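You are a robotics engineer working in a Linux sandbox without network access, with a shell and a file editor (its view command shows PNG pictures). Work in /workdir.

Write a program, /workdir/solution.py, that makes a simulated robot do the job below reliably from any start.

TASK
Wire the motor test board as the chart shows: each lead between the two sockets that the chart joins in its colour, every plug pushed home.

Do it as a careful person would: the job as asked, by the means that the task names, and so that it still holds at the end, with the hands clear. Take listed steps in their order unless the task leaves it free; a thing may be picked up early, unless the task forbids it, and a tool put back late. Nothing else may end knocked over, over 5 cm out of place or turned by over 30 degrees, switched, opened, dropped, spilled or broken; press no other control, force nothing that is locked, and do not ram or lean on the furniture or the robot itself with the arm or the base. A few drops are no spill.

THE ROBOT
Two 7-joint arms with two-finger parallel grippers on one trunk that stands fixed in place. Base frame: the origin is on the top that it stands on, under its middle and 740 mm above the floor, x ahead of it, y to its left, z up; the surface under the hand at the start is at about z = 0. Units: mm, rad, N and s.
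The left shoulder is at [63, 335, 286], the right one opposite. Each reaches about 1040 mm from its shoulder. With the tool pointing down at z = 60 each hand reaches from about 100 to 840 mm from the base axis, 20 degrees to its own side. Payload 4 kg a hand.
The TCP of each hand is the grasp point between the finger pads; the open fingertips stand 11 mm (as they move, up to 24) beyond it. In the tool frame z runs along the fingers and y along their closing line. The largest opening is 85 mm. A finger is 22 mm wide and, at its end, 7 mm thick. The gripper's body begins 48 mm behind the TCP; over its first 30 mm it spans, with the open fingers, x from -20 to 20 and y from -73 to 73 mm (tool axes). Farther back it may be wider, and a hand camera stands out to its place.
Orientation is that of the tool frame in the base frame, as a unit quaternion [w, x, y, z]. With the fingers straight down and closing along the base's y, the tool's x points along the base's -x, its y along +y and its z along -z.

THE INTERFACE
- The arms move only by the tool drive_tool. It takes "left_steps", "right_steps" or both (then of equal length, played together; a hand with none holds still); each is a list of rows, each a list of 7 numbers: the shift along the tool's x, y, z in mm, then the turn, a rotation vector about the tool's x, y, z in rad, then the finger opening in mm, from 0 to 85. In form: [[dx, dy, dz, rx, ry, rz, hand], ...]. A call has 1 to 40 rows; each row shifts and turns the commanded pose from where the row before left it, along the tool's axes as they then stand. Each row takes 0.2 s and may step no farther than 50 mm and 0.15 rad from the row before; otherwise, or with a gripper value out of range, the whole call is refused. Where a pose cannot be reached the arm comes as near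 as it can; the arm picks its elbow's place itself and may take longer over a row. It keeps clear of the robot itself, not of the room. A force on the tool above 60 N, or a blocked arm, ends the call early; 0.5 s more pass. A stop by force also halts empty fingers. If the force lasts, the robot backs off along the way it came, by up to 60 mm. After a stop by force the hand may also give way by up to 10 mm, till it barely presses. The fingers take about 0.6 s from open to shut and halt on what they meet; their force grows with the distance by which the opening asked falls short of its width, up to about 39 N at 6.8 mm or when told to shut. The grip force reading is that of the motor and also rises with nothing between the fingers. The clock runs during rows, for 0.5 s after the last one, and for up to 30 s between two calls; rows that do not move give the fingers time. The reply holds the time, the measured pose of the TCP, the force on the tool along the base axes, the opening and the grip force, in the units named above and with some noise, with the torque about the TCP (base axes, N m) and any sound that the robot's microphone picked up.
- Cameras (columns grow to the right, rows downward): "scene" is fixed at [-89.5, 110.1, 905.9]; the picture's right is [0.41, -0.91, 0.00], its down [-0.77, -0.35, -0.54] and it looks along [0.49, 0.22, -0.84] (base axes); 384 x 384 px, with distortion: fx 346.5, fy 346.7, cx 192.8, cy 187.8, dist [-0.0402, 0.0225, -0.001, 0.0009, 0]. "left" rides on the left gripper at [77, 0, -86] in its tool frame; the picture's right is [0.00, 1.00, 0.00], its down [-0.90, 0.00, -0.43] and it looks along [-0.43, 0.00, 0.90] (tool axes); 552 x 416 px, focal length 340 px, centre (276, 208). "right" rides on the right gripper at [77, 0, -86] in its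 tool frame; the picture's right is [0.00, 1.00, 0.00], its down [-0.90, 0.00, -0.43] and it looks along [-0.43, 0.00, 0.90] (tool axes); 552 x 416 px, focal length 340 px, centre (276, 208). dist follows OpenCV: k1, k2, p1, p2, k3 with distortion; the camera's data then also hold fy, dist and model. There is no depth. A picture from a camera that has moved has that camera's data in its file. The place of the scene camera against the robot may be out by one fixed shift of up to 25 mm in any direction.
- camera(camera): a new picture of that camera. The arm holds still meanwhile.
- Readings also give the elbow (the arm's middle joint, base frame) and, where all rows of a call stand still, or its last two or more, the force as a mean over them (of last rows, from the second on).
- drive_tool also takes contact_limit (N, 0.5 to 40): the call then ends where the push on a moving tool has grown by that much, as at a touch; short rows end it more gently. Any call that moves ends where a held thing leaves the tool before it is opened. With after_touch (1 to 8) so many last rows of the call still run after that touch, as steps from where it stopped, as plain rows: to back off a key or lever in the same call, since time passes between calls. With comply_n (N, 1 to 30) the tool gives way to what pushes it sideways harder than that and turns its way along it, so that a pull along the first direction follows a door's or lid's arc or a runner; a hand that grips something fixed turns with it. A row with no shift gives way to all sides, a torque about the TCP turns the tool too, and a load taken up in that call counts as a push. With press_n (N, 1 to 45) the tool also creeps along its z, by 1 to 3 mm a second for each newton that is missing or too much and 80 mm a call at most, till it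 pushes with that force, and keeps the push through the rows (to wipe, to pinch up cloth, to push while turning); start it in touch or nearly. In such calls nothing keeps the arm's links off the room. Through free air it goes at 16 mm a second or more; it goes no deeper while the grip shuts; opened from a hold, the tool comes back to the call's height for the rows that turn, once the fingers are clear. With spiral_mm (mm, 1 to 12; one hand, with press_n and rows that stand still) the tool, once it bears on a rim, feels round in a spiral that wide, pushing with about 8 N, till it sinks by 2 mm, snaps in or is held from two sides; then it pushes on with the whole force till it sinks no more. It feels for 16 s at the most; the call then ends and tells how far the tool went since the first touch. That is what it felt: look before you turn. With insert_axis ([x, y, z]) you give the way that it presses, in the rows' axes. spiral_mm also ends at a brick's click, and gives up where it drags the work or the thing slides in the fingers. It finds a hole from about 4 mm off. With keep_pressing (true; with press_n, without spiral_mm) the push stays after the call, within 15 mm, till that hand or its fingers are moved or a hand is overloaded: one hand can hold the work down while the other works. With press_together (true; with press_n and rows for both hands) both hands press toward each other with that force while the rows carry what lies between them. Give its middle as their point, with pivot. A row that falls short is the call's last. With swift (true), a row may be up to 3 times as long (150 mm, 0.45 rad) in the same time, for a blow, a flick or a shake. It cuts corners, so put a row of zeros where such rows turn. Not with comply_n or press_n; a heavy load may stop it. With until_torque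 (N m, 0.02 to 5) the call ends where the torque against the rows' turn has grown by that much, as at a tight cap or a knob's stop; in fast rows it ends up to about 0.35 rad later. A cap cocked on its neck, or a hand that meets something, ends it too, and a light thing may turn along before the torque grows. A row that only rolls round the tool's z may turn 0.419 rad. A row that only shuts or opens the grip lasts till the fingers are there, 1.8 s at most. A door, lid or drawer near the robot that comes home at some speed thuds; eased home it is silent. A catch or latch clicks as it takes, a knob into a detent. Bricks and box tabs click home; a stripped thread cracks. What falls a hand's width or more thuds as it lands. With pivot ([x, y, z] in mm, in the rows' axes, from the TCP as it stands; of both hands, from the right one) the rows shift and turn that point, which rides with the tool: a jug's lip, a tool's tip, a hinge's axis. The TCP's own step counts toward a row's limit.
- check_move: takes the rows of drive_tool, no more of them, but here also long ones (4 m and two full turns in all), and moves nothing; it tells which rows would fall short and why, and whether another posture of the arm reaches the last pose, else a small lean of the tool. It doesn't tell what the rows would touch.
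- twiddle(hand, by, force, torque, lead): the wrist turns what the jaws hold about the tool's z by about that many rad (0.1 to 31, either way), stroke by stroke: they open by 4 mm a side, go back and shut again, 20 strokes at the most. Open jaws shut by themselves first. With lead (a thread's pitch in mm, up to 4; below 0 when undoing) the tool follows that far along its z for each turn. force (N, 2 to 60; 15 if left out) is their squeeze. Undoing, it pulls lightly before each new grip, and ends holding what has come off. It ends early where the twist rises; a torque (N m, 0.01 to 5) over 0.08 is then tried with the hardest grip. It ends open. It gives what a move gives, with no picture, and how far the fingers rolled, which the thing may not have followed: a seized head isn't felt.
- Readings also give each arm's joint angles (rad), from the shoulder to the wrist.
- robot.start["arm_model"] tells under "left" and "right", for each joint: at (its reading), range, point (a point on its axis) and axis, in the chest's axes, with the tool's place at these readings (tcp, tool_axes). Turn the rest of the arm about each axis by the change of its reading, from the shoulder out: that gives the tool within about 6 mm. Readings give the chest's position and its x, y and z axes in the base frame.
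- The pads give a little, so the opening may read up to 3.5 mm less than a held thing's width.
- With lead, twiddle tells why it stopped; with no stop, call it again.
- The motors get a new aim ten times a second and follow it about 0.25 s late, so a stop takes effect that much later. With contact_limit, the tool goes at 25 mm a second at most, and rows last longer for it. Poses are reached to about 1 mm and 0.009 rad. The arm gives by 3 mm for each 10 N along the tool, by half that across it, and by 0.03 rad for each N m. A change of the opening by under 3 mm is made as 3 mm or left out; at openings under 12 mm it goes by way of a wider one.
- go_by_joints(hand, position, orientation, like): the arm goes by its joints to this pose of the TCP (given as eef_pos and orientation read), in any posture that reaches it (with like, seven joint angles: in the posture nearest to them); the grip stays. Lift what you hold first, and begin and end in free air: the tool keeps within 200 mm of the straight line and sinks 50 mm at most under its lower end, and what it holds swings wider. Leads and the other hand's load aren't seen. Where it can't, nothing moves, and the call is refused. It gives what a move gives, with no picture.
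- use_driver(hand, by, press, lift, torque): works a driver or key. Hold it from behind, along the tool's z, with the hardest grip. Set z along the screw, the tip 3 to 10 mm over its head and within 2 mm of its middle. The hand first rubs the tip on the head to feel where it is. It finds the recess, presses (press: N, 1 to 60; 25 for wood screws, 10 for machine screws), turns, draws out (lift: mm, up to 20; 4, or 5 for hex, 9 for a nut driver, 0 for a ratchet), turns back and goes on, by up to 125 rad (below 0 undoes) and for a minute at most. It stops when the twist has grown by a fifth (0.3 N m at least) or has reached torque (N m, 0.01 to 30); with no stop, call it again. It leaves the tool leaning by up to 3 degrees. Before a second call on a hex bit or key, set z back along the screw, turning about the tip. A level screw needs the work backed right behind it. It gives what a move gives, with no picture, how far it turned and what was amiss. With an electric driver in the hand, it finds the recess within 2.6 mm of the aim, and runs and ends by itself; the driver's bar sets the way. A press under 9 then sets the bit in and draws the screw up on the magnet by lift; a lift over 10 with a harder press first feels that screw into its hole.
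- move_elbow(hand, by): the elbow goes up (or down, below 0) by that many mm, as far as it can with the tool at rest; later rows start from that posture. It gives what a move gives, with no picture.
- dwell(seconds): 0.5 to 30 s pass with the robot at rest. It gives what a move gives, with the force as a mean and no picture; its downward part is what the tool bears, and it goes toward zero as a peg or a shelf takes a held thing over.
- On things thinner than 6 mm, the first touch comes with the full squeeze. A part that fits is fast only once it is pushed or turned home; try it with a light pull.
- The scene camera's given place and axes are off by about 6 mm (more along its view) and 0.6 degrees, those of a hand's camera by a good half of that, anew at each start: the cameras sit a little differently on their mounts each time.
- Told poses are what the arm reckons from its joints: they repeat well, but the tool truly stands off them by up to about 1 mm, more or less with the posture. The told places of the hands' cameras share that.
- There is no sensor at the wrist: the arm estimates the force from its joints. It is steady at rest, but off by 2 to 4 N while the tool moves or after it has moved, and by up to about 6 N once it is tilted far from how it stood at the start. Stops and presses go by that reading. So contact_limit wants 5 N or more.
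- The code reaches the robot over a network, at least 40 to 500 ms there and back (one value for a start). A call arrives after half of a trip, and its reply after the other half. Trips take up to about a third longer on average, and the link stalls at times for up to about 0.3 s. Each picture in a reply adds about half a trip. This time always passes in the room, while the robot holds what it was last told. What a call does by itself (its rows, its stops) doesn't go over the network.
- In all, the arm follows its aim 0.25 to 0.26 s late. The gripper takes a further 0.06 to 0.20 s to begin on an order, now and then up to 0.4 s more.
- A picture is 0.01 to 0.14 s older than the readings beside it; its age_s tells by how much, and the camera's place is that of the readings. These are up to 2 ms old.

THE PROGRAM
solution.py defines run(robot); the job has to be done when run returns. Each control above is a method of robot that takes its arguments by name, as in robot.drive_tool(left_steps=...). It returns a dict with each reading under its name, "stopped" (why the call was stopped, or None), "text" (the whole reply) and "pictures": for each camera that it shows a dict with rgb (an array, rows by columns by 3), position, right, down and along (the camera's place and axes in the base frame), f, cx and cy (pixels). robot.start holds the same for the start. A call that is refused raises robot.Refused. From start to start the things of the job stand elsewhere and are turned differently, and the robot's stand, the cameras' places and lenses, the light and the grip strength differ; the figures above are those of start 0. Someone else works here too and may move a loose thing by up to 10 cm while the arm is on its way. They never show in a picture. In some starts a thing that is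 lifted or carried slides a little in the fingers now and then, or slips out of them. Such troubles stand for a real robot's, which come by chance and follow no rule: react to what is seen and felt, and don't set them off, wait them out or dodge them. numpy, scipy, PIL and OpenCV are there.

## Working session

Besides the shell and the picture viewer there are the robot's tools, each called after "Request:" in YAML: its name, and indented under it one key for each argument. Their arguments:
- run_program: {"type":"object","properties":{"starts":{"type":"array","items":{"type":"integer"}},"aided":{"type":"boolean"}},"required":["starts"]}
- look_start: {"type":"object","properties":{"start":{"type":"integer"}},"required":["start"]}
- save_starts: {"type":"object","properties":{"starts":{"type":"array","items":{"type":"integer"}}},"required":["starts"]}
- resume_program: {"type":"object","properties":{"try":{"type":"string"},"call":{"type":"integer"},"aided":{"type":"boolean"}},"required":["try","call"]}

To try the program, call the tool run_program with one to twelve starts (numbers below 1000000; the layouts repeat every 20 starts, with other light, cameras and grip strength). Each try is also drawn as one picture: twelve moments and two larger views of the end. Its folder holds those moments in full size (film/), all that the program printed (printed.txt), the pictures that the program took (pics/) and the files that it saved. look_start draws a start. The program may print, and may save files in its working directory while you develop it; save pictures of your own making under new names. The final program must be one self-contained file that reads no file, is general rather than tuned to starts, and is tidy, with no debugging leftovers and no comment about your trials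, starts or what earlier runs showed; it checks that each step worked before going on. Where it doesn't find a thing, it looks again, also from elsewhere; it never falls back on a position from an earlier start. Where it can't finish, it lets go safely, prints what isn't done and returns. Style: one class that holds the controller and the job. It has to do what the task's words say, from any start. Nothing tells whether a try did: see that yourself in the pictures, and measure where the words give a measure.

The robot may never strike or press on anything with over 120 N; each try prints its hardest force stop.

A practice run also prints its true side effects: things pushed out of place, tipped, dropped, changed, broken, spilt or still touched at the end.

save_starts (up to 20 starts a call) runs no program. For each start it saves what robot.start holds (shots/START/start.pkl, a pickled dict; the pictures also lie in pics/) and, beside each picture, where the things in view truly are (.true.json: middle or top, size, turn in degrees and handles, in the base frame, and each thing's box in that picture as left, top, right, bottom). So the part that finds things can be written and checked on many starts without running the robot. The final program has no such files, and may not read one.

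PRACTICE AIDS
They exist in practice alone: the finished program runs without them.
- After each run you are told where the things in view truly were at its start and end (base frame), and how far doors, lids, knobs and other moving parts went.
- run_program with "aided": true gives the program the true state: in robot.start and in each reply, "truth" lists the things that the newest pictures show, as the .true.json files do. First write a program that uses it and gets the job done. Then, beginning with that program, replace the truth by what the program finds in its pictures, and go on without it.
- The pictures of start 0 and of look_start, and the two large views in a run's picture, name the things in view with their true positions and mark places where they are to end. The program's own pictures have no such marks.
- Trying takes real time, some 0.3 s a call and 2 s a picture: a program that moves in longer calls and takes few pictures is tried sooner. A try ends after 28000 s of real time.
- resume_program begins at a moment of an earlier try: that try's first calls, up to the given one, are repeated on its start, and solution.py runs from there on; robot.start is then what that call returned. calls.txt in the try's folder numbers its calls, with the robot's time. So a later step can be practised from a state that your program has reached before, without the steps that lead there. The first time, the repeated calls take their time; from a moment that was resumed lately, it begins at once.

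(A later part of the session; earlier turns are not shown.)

```bash
cd /workdir/dev && cat src/80_class.py
```

```text
class Wiring:
    """The robot's controller, and the job of wiring the board."""

    def __init__(self, robot):
        self.robot = robot
        self.now = robot.start
        chest, axes = np.array(self.now["chest position"]), np.array(self.now["chest axes"])
        self.shoulder = {h: chest + np.array(self.now["arm_model"][h]["point"][1]) @ axes for h in HANDS}
        self.opening = {hand: 85.0 for hand in HANDS}
        self.camera_error = {hand: np.zeros(6) for hand in HANDS}
        self.white = {hand: np.ones(3) for hand in HANDS}
        self.board = None       # x, y and yaw
        self.chart = {}         # colour: its two sockets
        self.places = {}        # hand: the places where it could take a hanging plug
        self.plan = None        # how the lead in work is passed between the hands and plugged in
        self.overview = []      # the latest views of the table
        self.colour = None      # the lead in work
        self.held = {}          # hand: the pose of its plug in the tool frame
        self.plugged = set()    # sockets that have their plug
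        self.home = set()       # those of them whose plug is home
        self.standing = {}      # socket: its plug's azimuth and how far it is from home, when last seen
        self.inspected = True   # whether the board was looked over since anything on it may have changed
        self.snapped = False    # whether the plug in work was heard to snap home, and not to come out again
        self.cables = np.zeros((0, 3))      # points on the plugged leads
        self.shunned = []       # places from which the hand could not take a plug of the lead in work
        self.mended = []        # sockets whose plug needed mending, once for each time

    # Readings

    def pose(self, hand):
        w, x, y, z = self.now[f"{hand}_orientation"]
        return posed(Rotation.from_quat([x, y, z, w]).as_matrix(), np.array(self.now[f"{hand}_eef_pos"], float))

    def poses(self, hands=HANDS):
        return {hand: self.pose(hand) for hand in hands}

    def roll(self, hand):
        return self.now[f"{hand}_joint angles"][6] * JOINT_SIGNS[hand][6]

    def width(self, hand):
        return self.now[f"{hand}_gripper_width"]

    def listen(self):
        for sound in re.findall("snap|pop", " ".join(re.findall("heard: .*", self.now["text"]))):
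            self.snapped = sound == "snap"

    def picture(self, hand):
        picture = self.robot.camera(camera=hand)["pictures"][hand]
        view = corrected(view_of(picture, hand), self.camera_error[hand])
        view.white = self.white[hand]
        return view

    def socket(self, name):
        return on_board(self.board, [*SOCKETS[name], BOARD_TOP])

    def dangling(self, hand):
        """Whether a lead hangs free from this hand."""
        return list(self.held) == [hand] and not self.plugged & set(self.chart[self.colour])

    # Planning

    def boxes(self):
        """All that stands on and round the board, as boxes in its frame."""
        plugs = [[[x - half, y - half, 0], [x + half, y + half, BOARD_TOP + height]]
                 for x, y in map(SOCKETS.get, self.plugged) for half, height in ((7, 28), (3, 40))]
        return np.concatenate([BOARD_BOXES, BENCH_BOXES, np.reshape(plugs, (-1, 2, 3))])

    def room(self, hand, poses, opening, floor=-1.0):
        """How far the hand and its arm are, at each pose, from the things that rise above a floor."""
        middles, radii = arm_balls(self.shoulder[hand], poses)
        robot = (length(middles[..., :2]) - radii - 60).min(-1)
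        for shoulder in self.shoulder.values():
            beside = middles[..., :len(HAND_BALLS), :] - shoulder
            beside[..., 2] = np.maximum(beside[..., 2], 0)
            robot = np.minimum(robot, (length(beside) - HAND_BALLS[:, 3] - 65).min(-1))
        if self.board is None:
            return robot
        boxes = self.boxes()
        boxes = boxes[boxes[:, 1, 2] > floor]
        bulk = box_gaps(to_board(self.board, middles), boxes) - radii
        bulk[..., -6] -= ELBOW_PLAY
        fingers = box_gaps(to_board(self.board, placed(poses, finger_points(opening))), boxes)
        return np.minimum(robot, np.minimum(bulk.min(-1), fingers.min(-1)))

    def apart(self, poses):
        """How far the two arms are from each other at these poses (one or many a hand)."""
        return ball_gaps(*(arm_balls(self.shoulder[hand], poses[hand]) for hand in HANDS))

    def winding(self, poses):
        """The direction from the right hand to the left one (0 if that is to the left), and a number that pairs
        of poses share if the hands can carry a lead from one to the other with no wrist meeting its stop."""
        direction = wrap(bearing(poses["left"][..., :3, 3] - poses["right"][..., :3, 3]) - np.pi / 2)
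        number = 0
        for hand, outwards in zip(HANDS, (direction + np.pi / 2, direction - np.pi / 2)):
            arm = posture(self.shoulder[hand], poses[hand])
            azimuth = outwards + wrap(azimuth_of(poses[hand]) - outwards)
            number = 10 * number + np.round((azimuth - arm.swing + arm.roll) / (2 * np.pi))
        return direction, number

    def awkward(self, hand, poses, opening, need=10.0, want=30.0, floor=-1.0):
        """A cost for each pose: 0 if easy and roomy, 100 or more if not to be used."""
        return (crowded(posture(self.shoulder[hand], poses).ease, 0, 0.25)
                + crowded(self.room(hand, poses, opening, floor), need, want))

    def hindrance(self, poses, others=None):
        """A cost for passing through each of these poses of one hand or both."""
        both = {**(others or self.poses()), **poses}
        costs = crowded(self.apart(both), 4, 30)
        for hand, own in poses.items():
            costs = costs + self.awkward(hand, own, 12 if len(poses) == 2 or others else self.opening[hand], 2, 30)
            if self.board is not None:
                lowest = lead_under(own, self.held[hand])[..., -1, :] if self.dangling(hand) else own[..., :3, 3] - 40 * UP
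                leads = [[[*-BOARD_HALF, 0], [*BOARD_HALF, 140 if self.plugged else 90]]]
                gaps = box_gaps(to_board(self.board, lowest), np.concatenate([leads, BENCH_BOXES]))
                costs += 2 * crowded(gaps, -np.inf, 30)
        for hand in filter(self.dangling, () if others else HANDS):
            lead = lead_under(both[hand], self.held[hand]), np.full(6, 20)
            costs += 3 * crowded(ball_gaps(lead, arm_balls(self.shoulder[OTHER[hand]], both[OTHER[hand]])), -np.inf, 20)
        return costs

    def ways(self, goals, starts=None, step=40.0, gentle=False, pivot=None):
        """Each hand's poses, row by row, from where it is (or from starts) to its goal. One hand goes
        straight or round a pivot; two swing round their middle, so that a lead between them stays slack."""
        starts = starts or self.poses(goals)
        if len(goals) == 2:
            pivots = [np.mean([end[h][:3, 3] for h in HANDS], 0) for end in (starts, goals)]
            yaws = {h: yaw_tied(starts[h], goals[h], pivots) for h in goals}
        elif pivot is None:
            pivots, yaws = None, {h: wrap(azimuth_of(goals[h]) - azimuth_of(starts[h])) for h in goals}
        else:
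            pivots, yaws = [pivot] * 2, {h: yaw_between(self.shoulder[h], starts[h], goals[h]) for h in goals}
        return paced(lambda shares: {h: between(starts[h], goals[h], yaws[h], shares, pivots) for h in goals}, step, gentle)

    def ways_through(self, stops, **options):
        """The hands' ways through these stops (each a pose for every hand)."""
        return joined([self.ways(goals, starts, **options) for starts, goals in zip(stops, stops[1:])])

    def route(self, stops, leg, others=None):
        """The best ways from the first of these stops to the second by any of the others, with leg(i, j)
        as the ways from one to another; None if there are none. Legs are tried as they seem of use."""
        spans = []
        for hand, poses in stops.items():
            places, rolls = poses[:, :3, 3], posture(self.shoulder[hand], poses).roll
            spans += [length(places[:, None] - places) / 40, np.abs(rolls[:, None] - rolls) / 0.145]
        own = self.hindrance(stops, others)
        costs = 3 + np.max(spans, 0) * (1 + np.minimum(own[:, None], own).clip(0, 6))
        legs, best, least = {}, None, 1e4
        for _ in range(150 * (own[1] < 100)):
            totals, before = dijkstra(costs, indices=0, return_predecessors=True)
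            if totals[1] > 0.8 * least:
                break
            chain = [1]
            while chain[0]:
                chain.insert(0, before[chain[0]])
            pairs = list(zip(chain, chain[1:]))
            for pair in set(pairs) - set(legs):
                legs[pair] = leg(*pair)
                met = self.hindrance(legs[pair], others)
                met[np.logical_and.accumulate((met >= 100) & (met < met[0] + 10))] = 6
                costs[pair] = 3 + np.sum(1 + 2 * met[1:]) + 1e4 * (met.max() >= 100)
            if sum(costs[pair] for pair in pairs) < least:
                best, least = pairs, sum(costs[pair] for pair in pairs)
        return best and joined([legs[pair] for pair in best])

    def route_alone(self, hand, goal, starts=None):
        """The best way for one hand to a far pose, over or round whatever is between."""
        shoulder, ends = self.shoulder[hand], np.array([(starts or self.poses())[hand], goal])
        swing, radius, height, roll = combinations(np.radians(np.arange(-100, 101, 20)), [330, 430, 530], [250, 350, 450],
                                                   np.linspace(*posture(shoulder, ends).roll, 2))
        upright = posed(leaning(azimuth_of(ends)), ends[:, :3, 3])
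        vias = np.concatenate([backed(ends, 50), backed(ends, 110)]
                              + [shifted(poses, UP * by) for poses in (ends, upright) for by in (40, 100, 180, 260)]
                              + [posed(leaning(swing - roll), shoulder * [1, 1, 0] + heading(swing) * radius[:, None] + np.outer(height, UP))])
        stops = np.concatenate([ends, vias[self.hindrance({hand: vias}, starts) < 100]])
        joints = posture(shoulder, stops).joints
        if not starts:
            joints[0, 6] = self.roll(hand) + wrap(joints[0, 6] - self.roll(hand))
        return self.route({hand: stops}, lambda i, j: paced(
            lambda shares: {hand: tool_poses(shoulder, joints[i] + np.outer(shares, joints[j] - joints[i]))},
            40, self.dangling(hand)), starts)

    def route_together(self, starts, goals):
        """The best ways for both hands to far poses, with a lead between them."""
        x, y, z, azimuth = combinations(np.arange(-160, 161, 80), np.arange(-320, 321, 80), [130, 210], around(18))
        vias = abreast(on_board(self.board, np.column_stack([x, y, z])), azimuth)
        vias = stacked(*(raised(end, [50, 110, 170]) for end in (starts, goals)), vias)
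        vias = chosen(vias, self.winding(vias)[1] == self.winding(starts)[1])
        stops = stacked(starts, goals, chosen(vias, self.hindrance(vias) < 100))
        return self.route(stops, lambda i, j: self.ways(chosen(stops, j), chosen(stops, i), step=30))

    def resting_pose(self, hand, *others):
        """The cost of the hand's best pose high up and clear of these poses of the other one, and that pose."""
        swing, radius, height, twist = combinations(np.radians(np.arange(-90, 91, 15)), [340, 400], [70, 160], [-1.6, 0, 1.6])
        places = self.shoulder[hand] + heading(swing) * radius[:, None] + np.outer(height, UP)
        poses = posed(leaning(swing + twist), places)
        gaps = self.apart({hand: poses[:, None], OTHER[hand]: np.array(others)}).min(1)
        costs = (self.awkward(hand, poses, 85, 20, 60) + 3 * crowded(gaps, 35, 200) + np.abs(twist) / 20
                 + np.maximum(600 - length(places[:, :2] - self.board[:2]), 0) / 300
                 + length(places - self.pose(hand)[:3, 3]) / 2000)
        return costs.min(), poses[costs.argmin()]

    # Moving

    def drive(self, ways, **options):
        """Lead the hands along their ways; tells why the move was stopped, or None."""
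        rows = {hand: rows_along(way, self.opening[hand]) for hand, way in ways.items()}
        for first in range(0, min(map(len, rows.values())), 40):
            self.now = self.robot.drive_tool(
                **{f"{hand}_steps": steps[first:first + 40].tolist() for hand, steps in rows.items()}, **options)
            self.listen()
            if any(self.width(hand) < 8 for hand in self.held):
                raise Trouble("a plug has slipped from the fingers")
            if self.now["stopped"]:
                return self.now["stopped"]
        return None

    def arrived(self, hand, goal):
        miss = np.linalg.inv(goal) @ self.pose(hand)
        return length(miss[:3, 3]) < 4 and length(turn_of(miss[:3, :3])) < 0.04

    def follow(self, ways):
        """Lead the hands along their ways, and see that they get to the end."""
        goals = {hand: way[-1] for hand, way in ways.items()}
        for _ in range(2):
            stopped = self.drive(ways)
            if stopped:
                raise Trouble(f"a move was stopped: {stopped}")
            if all(self.arrived(hand, goal) for hand, goal in goals.items()):
                return
            self.raise_elbows(goals)
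            ways = self.ways(goals)
        raise Trouble("a hand fell short of its pose")

    def move(self, hand, goal, **options):
        self.follow(self.ways({hand: goal}, **options))

    def raise_elbows(self, hands):
        for hand in hands:
            sag = posture(self.shoulder[hand], self.pose(hand)).elbow[2] - self.now[f"{hand}_elbow"][2]
            if sag > 12:
                self.now = self.robot.move_elbow(hand=hand, by=float(min(sag + 10, 400)))

    def travel(self, hand, goal):
        """Take one hand to a far pose, and see that its elbow is up there."""
        other = OTHER[hand]
        if not self.arrived(hand, goal):
            if other not in self.held and self.board is not None and self.apart({hand: goal, other: self.pose(other)}) < 30:
                self.rest(other, goal)
            ways = self.route_alone(hand, goal)
            if not ways:
                raise Trouble(f"no free way for the {hand} hand")
            if stopped := self.drive(ways):
                raise Trouble(f"a move was stopped: {stopped}")
        self.raise_elbows([hand])
        arm = posture(self.shoulder[hand], goal)
        if length(self.now[f"{hand}_elbow"] - arm.elbow) > 120 or not self.arrived(hand, goal):
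            self.settle(hand, goal)

    def carry(self, goals):
        """Take both hands, with the lead between them, to far poses."""
        if not all(self.arrived(hand, goal) for hand, goal in goals.items()):
            ways = self.route_together(self.poses(), goals)
            if not ways:
                raise Trouble(f"no free way for the {self.colour} lead")
            self.follow(ways)

    def settle(self, hand, goal):
        """Go by the joints to a pose nearby, into the posture with the elbow up."""
        x, y, z, w = Rotation.from_matrix(goal[:3, :3]).as_quat()
        like = posture(self.shoulder[hand], goal).joints * JOINT_SIGNS[hand]
        try:
            self.now = self.robot.go_by_joints(hand=hand, position=goal[:3, 3].tolist(),
                                               orientation=[w, x, y, z], like=like.tolist())
        except self.robot.Refused:
            pass
        if not self.arrived(hand, goal):
            raise Trouble(f"the {hand} hand cannot reach its pose")

    def grip(self, hand, opening):
        self.opening[hand] = float(opening)
        if opening > 0:
            self.held.pop(hand, None)
        self.now = self.robot.drive_tool(**{f"{hand}_steps": [[0, 0, 0, 0, 0, 0, self.opening[hand]]]})
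        self.listen()

    def press(self, hand, force, **options):
        """Push straight down with this force."""
        down = -self.pose(hand)[2, :3]
        self.drive({hand: np.array([self.pose(hand)] * 7)}, press_n=force, insert_axis=down.tolist(), **options)

    def rest(self, hand, *coming):
        """Take the hand out of the way of the other one, and of the poses that it is going to."""
        cost, pose = self.resting_pose(hand, self.pose(OTHER[hand]), *coming)
        if cost >= 100:
            raise Trouble(f"no room for the {hand} hand")
        self.travel(hand, pose)
        if abs(self.now[f"{hand}_joint angles"][2]) > 1.5:      # The shoulder has turned over.
            self.settle(hand, pose)

    def look(self, target, distance, sight=-UP, hands=HANDS, roll=None, hiding=None):
        """A picture of the target from about this direction, by the hand that has it easiest;
        roll is wanted of its last joint, and hiding(camera places) is a cost for what is in the way."""
        poses, off = viewing_poses(target, distance, unit(sight))
        common = 2 * off + 100 * (poses[:, 2, 2] > -0.45) + (hiding(placed(poses, CAMERA_AT[None])) if hiding else 0)
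        options = []
        for hand in hands:
            rolls = posture(self.shoulder[hand], poses).roll
            costs = (common + self.awkward(hand, poses, 85, 20, 60) + length(poses[:, :3, 3] - self.pose(hand)[:3, 3]) / 1500
                     + (np.abs(rolls - self.roll(hand)) / 8 if roll is None else np.abs(rolls - roll)))
            options.append((costs.min(), hand, poses[costs.argmin()]))
        cost, hand, pose = min(options, key=lambda option: option[0])
        if cost >= 100:
            raise Trouble("no pose to look from")
        if self.board is not None:
            self.rest(OTHER[hand], pose)
        self.opening[hand] = 85.0
        self.travel(hand, pose)
        return self.picture(hand)

    # The board and the chart

    def find_board(self):
        """Find the board, and learn from its sockets how each hand's camera truly sits."""
        middle = sum(self.pose(hand)[:3, 3] for hand in HANDS) / 2 * [1, 1, 0]
        elsewhere = (self.look(middle + shift, 450, hands=[hand]) for shift, hand in (
            ([-130, 0, 0], HANDS[int(middle[1] < 0)]), ([-100, 220, 0], "left"), ([-100, -220, 0], "right"),
            ([60, 120, 0], "left"), ([60, -120, 0], "right")))
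        first = (view_of(self.robot.start["pictures"][hand], hand) for hand in HANDS)
        for view in itertools.chain(first, elsewhere):
            board, count = match_board(socket_spots(view))
            if count >= 9:
                self.board = board
                break
        else:
            raise Trouble("the board is not to be seen")
        target = on_board(self.board, [-15, 0, BOARD_TOP])
        views = {}
        for hand in HANDS:
            rolls = np.array([2.3, 0.8, -0.8, -2.3]) * (1 if self.roll(hand) > 0 else -1)
            views[hand] = [self.look(target, distance, hands=[hand], roll=roll)
                           for roll, distance in zip(rolls, (330, 220, 330, 220))]
        self.board, self.camera_error = fit_board(views["left"] + views["right"], self.board)
        self.white = {hand: board_white(views[hand], self.board) for hand in HANDS}

    def read_chart(self):
        for distance, aside, down in ((420, 0, 0.75), (380, 0.3, 0.6), (380, -0.3, 0.6), (340, 0, 0.5)):
            sight = yawed(self.board[2]) @ [1, aside, -down]
            self.chart = chart_pairs(self.look(on_board(self.board, [290, 0, 130]), distance, sight), self.board)
            if self.chart:
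                return
        raise Trouble("the chart cannot be read")
```

```bash
cd /workdir/dev && cat src/85_pick.py
```

```text
    # Picking a lead up

    def best_pick(self, plugs, views, hands):
        """The best of the ways to take one of these lying plugs from above: cost, hand, tool pose and plug."""
        holds, hold_costs = flat_holds()
        options = [(40, None, None, None)]
        for plug, hand in itertools.product(plugs, hands):
            middle = plug.pose[:3, 3]
            poses = posed(frame(plug.pose[:3, 2] * [1, 1, 0], UP), middle) @ np.linalg.inv(holds)
            floor = BOARD_TOP if middle[2] > BOARD_TOP else 0
            costs = (self.awkward(hand, poses, 22, 1, 20, floor) + self.awkward(hand, shifted(poses, 45 * UP), 30, 3, 10)
                     + self.awkward(hand, shifted(poses, 150 * UP), 85, 3) + hold_costs
                     + 40 * clutter(views, self.colour, plug.pose) + 30 * max(1.6 - plug.merit, 0)
                     + 3 * sum(np.sum(length(poses[:, :3, 3] - place) < [[4], [30]], 0) for place in self.shunned))
            pose = poses[costs.argmin()]
            options.append((costs.min() + self.resting_pose(OTHER[hand], *above(pose))[0] / 3, hand, pose, plug.pose))
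        return min(options, key=lambda option: option[0])

    def plug_near(self, views, plug, reach, turn):
        """The lying plug of the lead in work that these views show near where it was seen, turned this much at most."""
        middle = to_board(self.board, plug[:3, 3])[:2]
        plugs = lying_plugs(views, self.colour, self.board, middle - reach, middle + reach,
                            bearing(plug[:3, 2]) + np.arange(-turn, turn, 0.19))
        if not plugs:
            raise Trouble(f"the {self.colour} plug is not where it was seen")
        return max(plugs, key=lambda seen: seen.merit - length(seen.pose[:3, 3] - plug[:3, 3]) / 400)

    def survey(self):
        """Find the best way to take the lead in work: in the latest views of the table, else in new ones."""
        for spots in ((), *SURVEYS):
            if spots:
                self.overview = [self.look(on_board(self.board, [x, y, 0]), 420) for x, y in spots]
            if self.overview:
                plugs = lying_plugs(self.overview, self.colour, self.board, (-380, -520), (330, 520))
                _, hand, pose, plug = self.best_pick(plugs, self.overview, HANDS)
                if hand:
                    return hand, pose, plug
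        raise Trouble(f"no {self.colour} plug is seen within reach")

    def pick(self):
        """Take the lead by a plug from above, and lift it till it hangs."""
        hand, pose, plug = self.survey()
        try:
            plug = self.pinch(hand, pose, plug)
        except Trouble:
            self.shunned.append(pose[:3, 3])
            raise
        self.lift(hand, plug)

    def pinch(self, hand, pose, plug):
        """Come down on a lying plug, looking again on the way, and grip it; gives its pose."""
        self.rest(OTHER[hand], *above(pose))
        for height, opening, reach, turn in ((150, 85.0, 110, np.pi), (45, 30.0, 20, 0.38)):
            self.opening[hand] = opening
            self.travel(hand, shifted(pose, UP * height))
            views = [self.picture(hand)]
            _, _, pose, plug = self.best_pick([self.plug_near(views, plug, reach, turn)], views, [hand])
            if pose is None:
                raise Trouble(f"the {self.colour} plug cannot be reached")
        self.travel(hand, shifted(pose, UP * 45))
        self.opening[hand] = 22.0
        self.move(hand, shifted(pose, UP * 20), step=8)
        blocked = self.drive(self.ways({hand: pose}, step=4), contact_limit=9)
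        if not blocked or self.pose(hand)[2, 3] < pose[2, 3] + 2:
            self.grip(hand, 0)
        if not 10 < self.width(hand) < 14:
            self.grip(hand, 22)
            raise Trouble(f"the fingers missed the {self.colour} plug")
        self.held[hand] = np.linalg.inv(pose) @ plug
        return plug

    def lift(self, hand, plug):
        """Lift a plug, if possible towards its lead's middle, till the lead hangs."""
        self.move(hand, shifted(self.pose(hand), 60 * UP), step=25, gentle=True)
        back, height, turn = combinations([100, 50, 0, -50], [290, 260], [0, -0.5, 0.5])
        tops = posed(leaning(azimuth_of(self.pose(hand)) + turn), plug[:3, 3] - np.outer(back, plug[:3, 2]) + np.outer(height, UP))
        options = [self.ways({hand: top}, step=25, gentle=True) for top in tops]
        costs = [self.awkward(hand, ways[hand][3:], 12).max() for ways in options] - (back + height) / 100 + np.abs(turn)
        if costs.min() < 90:
            self.follow(options[costs.argmin()])

    def lay_down(self, hand):
        """Lay the lead that hangs from the hand on the table, where its plug can be taken again with ease."""
        x, y, way = combinations(np.arange(-200, 201, 40), [-300, -250, -200, 200, 250, 300], [0, np.pi])
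        plugs = posed(frame(heading(self.board[2] + way), UP), on_board(self.board, np.column_stack([x, y, 0 * x + 6])))
        holds, _ = flat_holds()
        lows = shifted(plugs, 24 * UP) @ np.linalg.inv(holds[int(self.held[hand][0, 2] < 0)])
        highs = shifted(lows, 230 * UP - 170 * plugs[:, :3, 2])
        retakes = plugs @ np.linalg.inv(holds[0])
        costs = (self.awkward(hand, lows, 30) + self.awkward(hand, highs, 30) + self.awkward(hand, shifted(lows, 100 * UP), 30)
                 + np.min([self.awkward(taker, retakes, 22, 1, 60, 0) + self.awkward(taker, shifted(retakes, 150 * UP), 85)
                           for taker in HANDS], 0) + length(highs[:, :3, 3] - self.pose(hand)[:3, 3]) / 400)
        if self.overview:
            costs += [20 * clutter(self.overview, self.colour, plug) for plug in plugs]
        self.rest(OTHER[hand], highs[costs.argmin()], lows[costs.argmin()])
        self.travel(hand, highs[costs.argmin()])
        self.move(hand, lows[costs.argmin()], step=15)

    # Passing it between the hands

    def hanging_places(self, taker):
        """For each side from which this hand may come, the roomiest place for it to watch and take a hanging plug."""
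        x, y, z, azimuth = combinations(np.arange(-200, 201, 40), np.arange(-360, 361, 40), [130, 170, 210], around(24))
        centres = on_board(self.board, np.column_stack([x, y, z]))
        ground = to_board(self.board, centres - np.multiply.outer([0, 1.3, 2], heading(azimuth) * z[:, None]))
        gaps = box_gaps(ground * [1, 1, 0], np.concatenate([BOARD_BOXES, BENCH_BOXES[1:]]))
        costs = np.hypot(x, y) / 500 + crowded(gaps, -np.inf, 70).sum(0) / 2 + 100 * ((gaps[0] < 70) & (z < 200))

        def poses(hand, stand):
            return station(centres[costs < 100], azimuth[costs < 100] + np.pi * (hand != taker), *stand)

        holder, takes, holds = OTHER[taker], (*REACH_IN, *WATCH, LET_GO, ABREAST), (HOLD_FLAT, HOLD_UPRIGHT, ABREAST)
        for hand, stand in [*itertools.product([taker], takes), *itertools.product([holder], holds), (taker, HOLD_UPRIGHT), (holder, LET_GO)]:
            costs[costs < 100] += self.awkward(hand, poses(hand, stand), 85, 15, 50)
        for pair in [*itertools.product(takes[:-1], [HOLD_UPRIGHT]), (ABREAST, ABREAST)]:
            costs[costs < 100] += crowded(self.apart({taker: poses(taker, pair[0]), holder: poses(holder, pair[1])}), 5, 30)
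        best = costs.reshape(-1, 24).argmin(0) * 24 + np.arange(24)
        return SimpleNamespace(centres=centres[best], azimuths=azimuth[best], costs=costs[best],
                               abreast=abreast(centres[best], azimuth[best] + np.pi * (taker == "right")))

    def stand(self, hand, stand, taker):
        centre, azimuth = self.plan.hang[taker]
        return station(centre, azimuth + np.pi * (hand != taker), *stand)

    def stands(self, stand, taker):
        return {hand: self.stand(hand, stand, taker) for hand in HANDS}

    def watch(self, hand):
        """Look at the hanging plug from two sides in turn till it is still; gives its pose and the last views."""
        views, last = [], None
        for stand, least in zip(WATCH * 7, np.linspace(1.25, 0.9, 14)):
            self.travel(hand, self.stand(hand, stand, hand))
            views = [*views[-1:], self.picture(hand)]
            plug = hanging_plug(views, self.colour, self.plan.hang[hand][0], least) if len(views) == 2 else None
            if plug is not None and last is not None and length(plug[:3, 3] - last[:3, 3]) < 2:
                return plug, views
            last = plug
        raise Trouble(f"no {self.colour} plug is seen to hang still")

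    def reach_for(self, hand, plug, bulge):
        """The best tool pose for taking a hanging plug pin down, whose cable bulges this far towards the hand."""
        turn, slant, roll = combinations(np.radians(np.arange(-60, 61, 5)), SLANT + np.radians([0, 2, 4, 6, 8]),
                                         np.radians([0, -14, 14]))
        azimuth = self.plan.hang[hand][1]
        faces = posed(frame(plug[:3, 2], heading(azimuth + turn)), plug[:3, 3])
        poses = faces @ posed(turned(np.outer(roll, [1, 0, 0])), 0) @ np.linalg.inv(holding(slant, GRIP_POINT))
        askew = np.abs(wrap(4 * bearing(faces[:, :3, 0] @ plug[:3, :3]))) / 4
        cable = plug[:3, 3] + bulge * heading(azimuth) + np.outer(np.arange(90, 140, 4), UP)
        brushing = np.maximum(2 - box_gaps(placed(np.linalg.inv(poses), cable), HAND_BACK).min(1), 0)
        gaps = self.apart({hand: poses, OTHER[hand]: self.pose(OTHER[hand])})
        costs = (self.awkward(hand, poses, 85) + self.awkward(hand, backed(poses, 30), 85) + crowded(gaps, 5, 20)
                 + 8 * askew ** 2 + np.abs(turn) + 7 * (slant - SLANT) + 5 * np.abs(roll) + brushing / 3)
        if costs.min() >= 100:
            raise Trouble(f"the hanging {self.colour} plug cannot be reached")
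        return poses[costs.argmin()]

    def close_in(self, hand, bulge):
        """Bring the open fingers round the hanging plug without pushing it away; gives its pose."""
        for extra in (0, 8, 16):
            plug, views = self.watch(hand)
            self.move(hand, backed(self.reach_for(hand, plug, bulge + extra), 30), step=25)
            plug, _ = fit_plug([*views, self.picture(hand)], self.colour, plug, [3, 3, 3, 0.15, 0.15, 0.2])
            self.move(hand, self.reach_for(hand, plug, bulge + extra), step=10)
            seen, _ = fit_plug([self.picture(hand)], self.colour, plug, [3, 3, 3, 0.03, 0.03, 0.1])
            if length(seen[:3, 3] - plug[:3, 3]) < 6:
                return seen
        raise Trouble(f"the hanging {self.colour} plug swings away")

    def take(self, hand):
        """Take the plug that hangs from the other hand, pin down."""
        holder = OTHER[hand]
        self.opening[hand] = 85.0
        flat = slant_of(self.held[holder]) > 1
        self.travel(holder, self.stand(holder, HOLD_FLAT if flat else HOLD_UPRIGHT, hand))
        plug = self.close_in(hand, 0 if flat else 10)
        self.grip(hand, 0)
        if not 10 < self.width(hand) < 13.5:
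            self.grip(hand, 85)
            raise Trouble(f"the fingers missed the hanging {self.colour} plug")
        hold = np.linalg.inv(self.pose(hand)) @ plug
        self.held[hand] = holding(slant_of(hold), hold[:3, 3] * [1, 0, 1])
        self.check_hold(hand, self.picture(hand))
        self.follow(self.ways(self.stands(ABREAST, hand), step=25))

    def check_hold(self, hand, view):
        """See how the plug sits in the fingers now."""
        expected = self.pose(hand) @ self.held[hand]
        plug, _ = fit_plug([view], self.colour, expected, [2, 0.7, 2, 0.02, 0.03, 0.02])
        self.held[hand] = np.linalg.inv(self.pose(hand)) @ plug

    def hand_over(self, hand):
        """Let this hand's plug go, so that it hangs from the other hand."""
        taker = hand if self.winding(self.stands(ABREAST, hand))[1] == self.winding(self.poses())[1] else OTHER[hand]
        self.carry(self.stands(ABREAST, taker))
        self.follow(self.ways({hand: self.stand(hand, LET_GO, taker),
                               OTHER[hand]: self.stand(OTHER[hand], HOLD_UPRIGHT, taker)}, step=25))
        self.grip(hand, 85)
        self.move(hand, backed(self.pose(hand), 50), step=15)
```

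```bash
cd /workdir/dev && cat src/90_job.py src/99_run.py
```

```text
    # Planning how it is plugged in

    def seats(self, hand, socket, azimuths=around(36)):
        """Tool poses that have the hand's plug home in a socket, and what each costs."""
        plugs = posed(frame(-UP, heading(azimuths)), self.socket(socket) + UP * BODY_HALF[2])
        poses = plugs @ np.linalg.inv(self.held.get(hand, holding(SLANT, GRIP_POINT)))
        costs = sum(self.awkward(hand, backed(poses, by), 19, 1, 14, BOARD_TOP) for by in (0, 70))
        return poses, costs + crushing(self.cables, poses)

    def clear_shift(self, hand, socket, seat):
        """The shift from a seat to where a plug can be lowered with no cable under it."""
        radius, way = combinations([0, 10, 20, 30], around(16))
        shifts = heading(way) * radius[:, None]
        places = self.socket(socket) + shifts
        cables = length(places[:, None, :2] - self.cables[:, :2]).min(1, initial=99)
        plugs = np.min([length(places - self.socket(other)) for other in self.plugged - {socket}] + [99 + radius], 0)
        costs = (4 * crowded(cables, -np.inf, 22) + crowded(plugs, 20, 26) + radius / 60
                 + crowded(box_gaps(to_board(self.board, places), BOARD_BOXES[1:]), 10, 16)
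                 + self.awkward(hand, shifted(seat, shifts + 20 * UP), 12, 2, 14, BOARD_TOP))
        return shifts[costs.argmin()] * (costs.min() < 100)

    def waiting_poses(self, seat):
        """Poses behind or beside a hand at its seat, for the hand with the lead's other plug; and their costs."""
        aside, slope, turn, lean = combinations(np.radians(np.arange(-90, 91, 30)), np.radians([30, 45, 60]),
                                                np.radians(np.arange(-90, 91, 30)), np.radians([15, 32]))
        way = azimuth_of(seat) + np.pi + aside
        places = placed(seat, GRIP_POINT[None]) + 130 * (heading(way) * np.cos(slope)[:, None] + np.outer(np.sin(slope), UP))
        costs = (aside ** 2 + turn ** 2) / 3 + abs(slope - 0.9) + snagging(self.cables, places - PIN_TIP * UP) / 20
        return posed(leaning(way + turn, lean), places, GRIP_POINT), costs

    def turning(self, hand, starts, seats, first):
        """What it costs to bring a lead's second plug round the first one, from starts to seats."""
        yaws = yaw_between(self.shoulder[hand], starts, seats)
        before, after = (bearing(poses[..., :3, 3] - self.socket(first)) for poses in (starts, seats))
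        facing = wrap(azimuth_of(starts) - before) + yaws - wrap(after - before)
        return facing ** 2 / 4 + np.abs(yaws) / 3 + 100 * (np.abs(facing) > 3.7)

    def second_way(self, hand, start, socket, first):
        """The best way for a lead's second plug round the first one and down beside its socket; or None."""
        anchor = self.socket(first) + UP * BODY_HALF[2]

        def highest(pose, share):
            away = placed(pose, GRIP_POINT[None])[0] - anchor
            return shifted(pose, UP * (share * np.sqrt(max(TETHER ** 2 - away[:2] @ away[:2], 60 ** 2)) - away[2]))

        seats, costs = self.seats(hand, socket)
        costs += self.turning(hand, start, seats, first)
        best, found = 50, None
        for index, share in itertools.product(np.argsort(costs), (1, 0.75)):
            if costs[index] < best - 0.5:
                low = shifted(seats[index], self.clear_shift(hand, socket, seats[index]) + 22 * UP)
                stops = [{hand: stop} for stop in (start, highest(start, share), highest(low, share), low)]
                legs = [self.ways(goals, starts, step=12, pivot=anchor) for starts, goals in zip(stops, stops[1:])]
                tips = placed(legs[1][hand], GRIP_POINT[None])[:, 0] - PIN_TIP * UP
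                cost = (costs[index] + self.awkward(hand, joined(legs)[hand], 12, 2, 14, BOARD_TOP).max() / 2
                        + snagging(self.cables, tips).max() / 20 + 1 - share)
                if cost < best:
                    best, found = cost, joined(legs)
        return found

    def beginnings(self):
        """The ways to begin plugging in: cost, hand, its socket and the other's, and both hands' poses."""
        sockets = self.chart[self.colour]
        for hand, (first, second) in itertools.product(HANDS, (sockets, sockets[::-1])):
            other = OTHER[hand]
            seats, seat_costs = self.seats(hand, first)
            goals, goal_costs = self.seats(other, second)
            for seat, seat_cost in zip(seats[seat_costs < 100], seat_costs[seat_costs < 100]):
                waits, costs = self.waiting_poses(seat)
                costs += (seat_cost + length(waits[:, :3, 3] - self.socket(second)) / 150
                          + (goal_costs + self.turning(other, waits[:, None], goals, first)).min(1))
                likely = np.argsort(costs)[:120]
                waits = waits[likely]
                costs = costs[likely] + self.awkward(other, waits, 12) + crowded(
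                    np.minimum(*(self.apart({hand: backed(seat, by), other: waits}) for by in (0, 70))), 10, 40)
                for index in np.argsort(costs)[:4]:
                    yield costs[index], hand, first, second, {hand: seat, other: waits[index]}

    def make_plan(self):
        """Choose how the lead is plugged in and, to suit that, where each hand takes its hanging plug."""
        windings = {hand: self.winding(places.abreast) for hand, places in self.places.items()}
        plans = []
        for cost, hand, first, second, poses in self.beginnings():
            direction, number = self.winding(poses)
            plan = SimpleNamespace(cost=cost, hand=hand, first=first, second=second, poses=poses, hang={}, last=[])
            for taker, (directions, numbers) in windings.items():
                places = self.places[taker]
                costs = places.costs / 2 + np.abs(directions - direction) / 3 + 3 * (numbers != number)
                plan.cost += costs.min()
                plan.hang[taker] = places.centres[costs.argmin()], places.azimuths[costs.argmin()]
                plan.last += [taker] * int(numbers[costs.argmin()] == number)
            plans.append(plan)
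        for self.plan in sorted((plan for plan in plans if plan.cost < 50 and plan.last), key=lambda plan: plan.cost):
            if self.workable(self.plan):
                return
        raise Trouble(f"no way to bring the {self.colour} lead to its sockets")

    def workable(self, plan):
        """Whether there are free ways for all that a plan needs."""
        other = OTHER[plan.hand]
        stops = [self.stands(ABREAST, taker) for taker in plan.last] + [raised(plan.poses, OVERHEAD)]
        self.plugged.add(plan.first)
        ways = self.second_way(other, plan.poses[other], plan.second, plan.first)
        self.plugged.remove(plan.first)
        if not ways or self.hindrance(raised(plan.poses, np.linspace(30, OVERHEAD, 4))).max() >= 100:
            return False
        retreat = self.retreat(plan.hand, plan.poses)[-1]
        _, rest = self.resting_pose(plan.hand, *ways[other][::-3])
        return (self.route_alone(plan.hand, rest, {**plan.poses, **retreat})
                and all(self.route_together(*ends) for ends in itertools.combinations(stops, 2)))

    def retreat(self, hand, poses):
        """The stops on a hand's way out from among the leads: back along the fingers and then up,
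        as far as the arm has it easy."""
        stops = [poses[hand]]
        for way, least in ((-poses[hand][:3, 2], 5), (UP, 1)):
            line = shifted(stops[-1], np.outer(np.arange(0, 151, 15), way))
            costs = self.awkward(hand, line, 19) + crowded(self.apart({**poses, hand: line}), 10, 30)
            easy = (costs < 1.2) & (line[:, 2, 3] < 195)
            easy[:least] = True
            stops.append(line[np.logical_and.accumulate(easy)][-1])
        return [{hand: stop} for stop in stops]

    # Plugging it in

    def plug_first(self):
        hand, socket, poses = self.plan.hand, self.plan.first, self.plan.poses
        turns = np.radians(np.arange(-20, 21, 5))
        seats, costs = self.seats(hand, socket, azimuth_of(poses[hand]) + turns)
        seat = seats[np.argmin(costs + 3 * np.abs(turns) + crowded(self.apart({**poses, hand: seats}), 5, 40))]
        shift = self.clear_shift(hand, socket, seat)
        low = {hand: shifted(seat, shift + 22 * UP), OTHER[hand]: shifted(poses[OTHER[hand]], shift / 2 + 10 * UP)}
        if self.hindrance(raised(low, [10, OVERHEAD - 22])).max() >= 100:
            low = raised({**poses, hand: seat}, 22)
        self.carry(raised(poses, OVERHEAD))
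        for holder in HANDS:
            self.check_hold(holder, self.picture(holder))
            if not insertable(self.held[holder]):
                raise Trouble(f"the {self.colour} plug has shifted in the fingers")
        self.follow(self.ways_through([self.poses(), raised(low, OVERHEAD - 22), low], step=15))
        self.insert(hand, socket)

    def plug_second(self, hand, socket, first):
        self.check_hold(hand, self.picture(hand))
        ways = self.second_way(hand, self.pose(hand), socket, first)
        if not ways:
            self.put_down(hand)
            raise Trouble(f"no way to bring the {self.colour} plug to {socket}")
        self.rest(OTHER[hand], *ways[hand][::-3])
        self.follow(ways)
        self.insert(hand, socket)
        self.rest(hand)

    def hover(self, hand, place):
        """Set the held plug upright with its tip just over a place."""
        plug = posed(frame(-UP, self.pose(hand)[:3, 0]), place + UP * (PIN_TIP + 5))
        self.move(hand, plug @ np.linalg.inv(self.held[hand]), step=6)

    def tip(self, hand):
        return placed(self.pose(hand) @ self.held[hand], UP[None] * PIN_TIP)[0]

    def set_in(self, hand, socket):
        """Bring the pin into the socket; if it meets the rim, feel round for the hole."""
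        self.hover(hand, self.socket(socket))
        view = self.picture(hand)
        self.check_hold(hand, view)
        place = self.socket(socket) + board_shift(view, self.board)
        self.hover(hand, place)
        self.snapped = False
        self.drive(self.ways({hand: shifted(self.pose(hand), -11 * UP)}, step=2), contact_limit=6)
        if place[2] - self.tip(hand)[2] < 2:
            self.press(hand, 15, spiral_mm=6)

    def see_plug(self, hand, socket, turns=(0,)):
        """Which way the plug between the fingers faces, and how far it is from home."""
        view = aligned(self.picture(hand), self.board)
        return standing_plug([view], self.colour, self.socket(socket), azimuth_of(self.pose(hand)) + np.radians(turns))

    def push_home(self, hand, socket):
        """Press the plug down till it snaps home: each time harder, and giving way to what holds it from the side."""
        for force in (26, 35, 44):
            self.press(hand, force)
            if self.snapped:
                return
            felt = self.tip(hand)[2] - BOARD_TOP + PIN_TIP - BODY_HALF[2]
            if (felt + self.see_plug(hand, socket)[1]) / 2 > 10:
                raise Trouble(f"the {self.colour} plug has not found socket {socket}")
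            for _ in range(3):
                side = np.array(self.now[f"{hand}_force"]) * [1, 1, 0]
                if length(side) > 4:
                    self.drive(self.ways({hand: shifted(self.pose(hand), np.clip(0.13 * side, -2, 2))}))
                if self.snapped:
                    return

    def insert(self, hand, socket):
        """Set the plug into the socket beside it, push it home and let go."""
        self.raise_elbows([hand])
        self.set_in(hand, socket)
        self.push_home(hand, socket)
        self.leave(hand, socket)

    def leave(self, hand, socket):
        """Let go of a plug in its socket, and see whether it stays home."""
        self.grip(hand, 19)
        self.plugged.add(socket)
        self.inspected = False
        self.standing[socket] = self.see_plug(hand, socket, np.arange(-36, 37, 6))
        if self.snapped or socket in self.mended and self.standing[socket][1] < PROUD:
            self.home.add(socket)
        self.withdraw(hand)

    def withdraw(self, hand):
        """Draw the open fingers out from among the leads, feeling for a pull. Slip sideways from a lead that is caught."""
        middle = backed(self.pose(hand), 40)
        for side, limit in ((0, 15), (-1, 15), (1, 15), (-1, 25), (1, 25), (-1, 40), (1, 40)):
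            aside = middle @ posed(yawed(0.4 * side), side * np.array([0, 45, 0]))
            if side and self.hindrance({hand: aside}) < 100:
                self.drive(self.ways({hand: aside}, step=5), contact_limit=limit)
            if not self.drive(self.ways_through(self.retreat(hand, self.poses()), step=10), contact_limit=limit):
                return
        raise Trouble(f"a lead is caught on the {hand} hand")

    # Checking and mending

    def inspect(self):
        """Look the board over: see where the cables run and how each plug stands. What seems amiss gets a closer look."""
        views = [aligned(self.look(on_board(self.board, [-5, -35 * aside, 50]), 285, yawed(self.board[2]) @ [ahead, aside, -1]), self.board)
                 for ahead, aside in ((0.25, 0.7), (0.75, 0), (0.25, -0.7))]
        begun = [colour for colour in self.chart if colour == self.colour or self.plugged & set(self.chart[colour])]
        self.cables = cable_points(views, set(begun) & set(HUES), self.board)
        if "white" in begun:        # It cannot be told from the board.
            self.cables = np.vstack([self.cables, arch(*map(self.socket, self.chart["white"]))])
        for colour in begun:
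            for socket in self.chart[colour]:
                seen = self.sighted(views, colour, socket)
                home = seen and socket in self.home and max(seen[1], self.standing[socket][1]) < PROUD
                if not home and (seen or socket in self.plugged):
                    self.judge(colour, socket)
        self.inspected = True

    def sighted(self, views, colour, socket):
        """Which way the plug in a socket faces in these views, and how far it is from home; None if there is none."""
        if occupied(views, colour, self.socket(socket)) > (-0.05 if socket in self.plugged else 0.3):
            return standing_plug(views, colour, self.socket(socket))
        return None

    def judge(self, colour, socket):
        """Look closely whether a socket has its plug, and whether that is still home."""
        seen = self.sighted(self.closer_views(socket), colour, socket)
        if seen:
            self.plugged.add(socket)
            self.standing[socket] = seen
        else:
            self.plugged.discard(socket)
        if not seen or seen[1] > PROUD * (1 + self.mended.count(socket)):
            self.home.discard(socket)

    def closer_views(self, socket):
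        """Two slanting views of a socket, past whatever stands round it."""
        place, cables = self.socket(socket), KDTree(self.cables)

        def hiding(eyes):
            sights = unit(eyes - place)
            lines = place + np.multiply.outer([0, 14, 28], UP)[:, None, None] + sights * np.arange(24, 160, 4)[:, None]
            blocked = (cables.query(lines)[0] < 6) | (box_gaps(to_board(self.board, lines), self.boxes()) < 2)
            return 4 * blocked.any(-1).mean(0) + 15 * np.maximum(sights[:, 0, 2] - 0.8, 0)

        return [aligned(self.look(place + 15 * UP, 260, yawed(self.board[2]) @ [0.6, aside, -1], hiding=hiding), self.board)
                for aside in (-0.6, 0.6)]

    def regrip(self, socket):
        """Take a plug again as it stands in its socket; gives the hand that has it."""
        azimuth, proud = self.standing[socket]
        quarter, turn = combinations(around(4), np.radians([0, -10, 10, -20, 20]))
        options = []
        for hand in HANDS:
            self.plugged.remove(socket)
            seats, costs = self.seats(hand, socket, azimuth + quarter + turn)
            self.plugged.add(socket)
            costs += 5 * np.abs(turn) + [3 * sum(length(seat[:3, 3] - place) < 3 for place in self.shunned) for seat in seats]
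            options.append((costs.min(), hand, seats[costs.argmin()]))
        cost, hand, seat = min(options, key=lambda option: option[0])
        if cost >= 100:
            raise Trouble(f"the plug in socket {socket} cannot be reached")
        self.shunned.append(seat[:3, 3])
        seat = shifted(seat, proud * UP)
        stops = self.retreat(hand, {hand: seat, OTHER[hand]: self.resting_pose(OTHER[hand], seat)[1]})
        self.rest(OTHER[hand], *(stop[hand] for stop in stops))
        self.opening[hand] = 24.0
        self.travel(hand, stops[2][hand])
        self.home.discard(socket)
        self.inspected = self.snapped = False
        if not self.drive(self.ways_through([self.poses([hand]), stops[1], stops[0]], step=5), contact_limit=12):
            self.grip(hand, 0)
        if not 10 < self.width(hand) < 13.5:
            self.leave(hand, socket)
            raise Trouble(f"the fingers missed the plug in socket {socket}")
        self.held[hand] = holding(SLANT, GRIP_POINT)
        return hand

    def unplug(self, socket):
        """Pull a plug out; it stays in the hand, which is given."""
        hand = self.regrip(socket)
        self.drive(self.ways({hand: shifted(self.pose(hand), 34 * UP)}, step=2))
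        self.check_hold(hand, self.picture(hand))
        if self.tip(hand)[2] < BOARD_TOP + 2:
            self.leave(hand, socket)
            raise Trouble(f"the plug in socket {socket} does not come out")
        self.plugged.remove(socket)
        return hand

    def mend(self, socket):
        """Press a plug that is not home; if that was tried, pull it out to set it in afresh."""
        self.mended.append(socket)
        if self.mended.count(socket) % 2:
            hand = self.regrip(socket)
            self.push_home(hand, socket)
            self.leave(hand, socket)
        else:
            self.unplug(socket)

    # The job

    def faults(self, colour):
        return [socket for socket in self.chart[colour] if socket not in self.home]

    def advance(self):
        """Do the next step with the lead in work."""
        sockets = self.chart[self.colour]
        done = [socket for socket in sockets if socket in self.plugged]
        unfit = [hand for hand, hold in self.held.items() if not insertable(hold)]
        if len(self.held) == 2:
            if unfit or list(self.held)[-1] not in self.plan.last:
                self.hand_over((unfit or self.plan.last)[0])
            else:
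                self.plug_first()
        elif self.held and done:
            self.plug_second(*self.held, *set(sockets) - set(done), *done)
        elif self.held and slant_of(*self.held.values()) < 0:
            self.put_down(*self.held)
        elif self.held:
            self.take(OTHER[next(iter(self.held))])
        elif not self.inspected:
            self.inspect()
        elif len(done) == 2:
            self.mend(self.faults(self.colour)[0])
        elif done:
            self.plugged.remove(*done)
            self.make_plan()
            self.plugged.add(*done)
            self.rise(self.unplug(*done))
        else:
            self.make_plan()
            self.pick()

    def rise(self, hand):
        """Lift a plug straight up: till its lead hangs free if it can, or a little if it is low."""
        pose = self.pose(hand)
        heights = np.arange(0, (320 if self.dangling(hand) else 110) - pose[2, 3], 10)
        way = shifted(pose, np.outer(heights, UP))
        easy = (posture(self.shoulder[hand], way).ease > 0) & (self.apart({**self.poses(), hand: way}) > 5)
        way = way[np.logical_and.accumulate(easy | (heights < 25))]
        if len(way) > 1:
            self.drive({hand: way})

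    def put_down(self, hand):
        """Let go of the hand's plug: low over the table if its lead hangs free, else where it is."""
        if self.dangling(hand):
            self.lay_down(hand)
        else:
            self.inspected = False
        self.grip(hand, 30)
        self.overview = []
        self.withdraw(hand)

    def regroup(self):
        """After a trouble: see what the hands still hold, and bring them clear."""
        self.overview = []
        for hand in HANDS:
            if self.opening[hand] == 0 and self.width(hand) < 8:
                self.grip(hand, 22)
                self.inspected = False
        for hand in sorted(HANDS, key=lambda hand: hand in self.held):
            if hand in self.held:
                self.rise(hand)
            elif self.pose(hand)[2, 3] < 150:
                self.withdraw(hand)

    def attempt(self, step, *arguments):
        """Do a step; tells whether it worked."""
        try:
            step(*arguments)
            return True
        except (Trouble, self.robot.Refused) as trouble:
            print(f"Trouble: {trouble}")
        with contextlib.suppress(Trouble, self.robot.Refused):
            self.regroup()
        return False

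    def let_go(self):
        for hand in list(self.held):
            if not self.attempt(self.put_down, hand):
                self.grip(hand, 30)

    def wire(self, colour):
        """Work on a lead till both its plugs are seen to be home. Where a step keeps failing, let go and begin anew."""
        self.colour, self.shunned = colour, []
        failures = 0
        for _ in range(32):
            if failures == 7 or self.inspected and not self.faults(colour):
                break
            failures = 0 if self.attempt(self.advance) else failures + 1
            if failures == 3:
                self.let_go()
        self.let_go()

    def work(self):
        for step in (self.find_board, self.read_chart):
            if not any(self.attempt(step) for _ in range(3)):
                print("Not done: no lead is plugged in.")
                return
        self.places = {hand: self.hanging_places(hand) for hand in HANDS}
        # From the middle of the board outwards, so that the hands need not reach over leads that are in.
        order = sorted(self.chart, key=lambda colour: sum(length(SOCKETS[socket]) for socket in self.chart[colour]))
        for colour in order * 3:
            if self.faults(colour):
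                self.wire(colour)
        for hand in HANDS:
            self.attempt(self.rest, hand)
        for colour in order:
            for socket in self.faults(colour):
                print(f"Not done: the {colour} plug is not home in socket {socket}.")


def run(robot):
    Wiring(robot).work()
```

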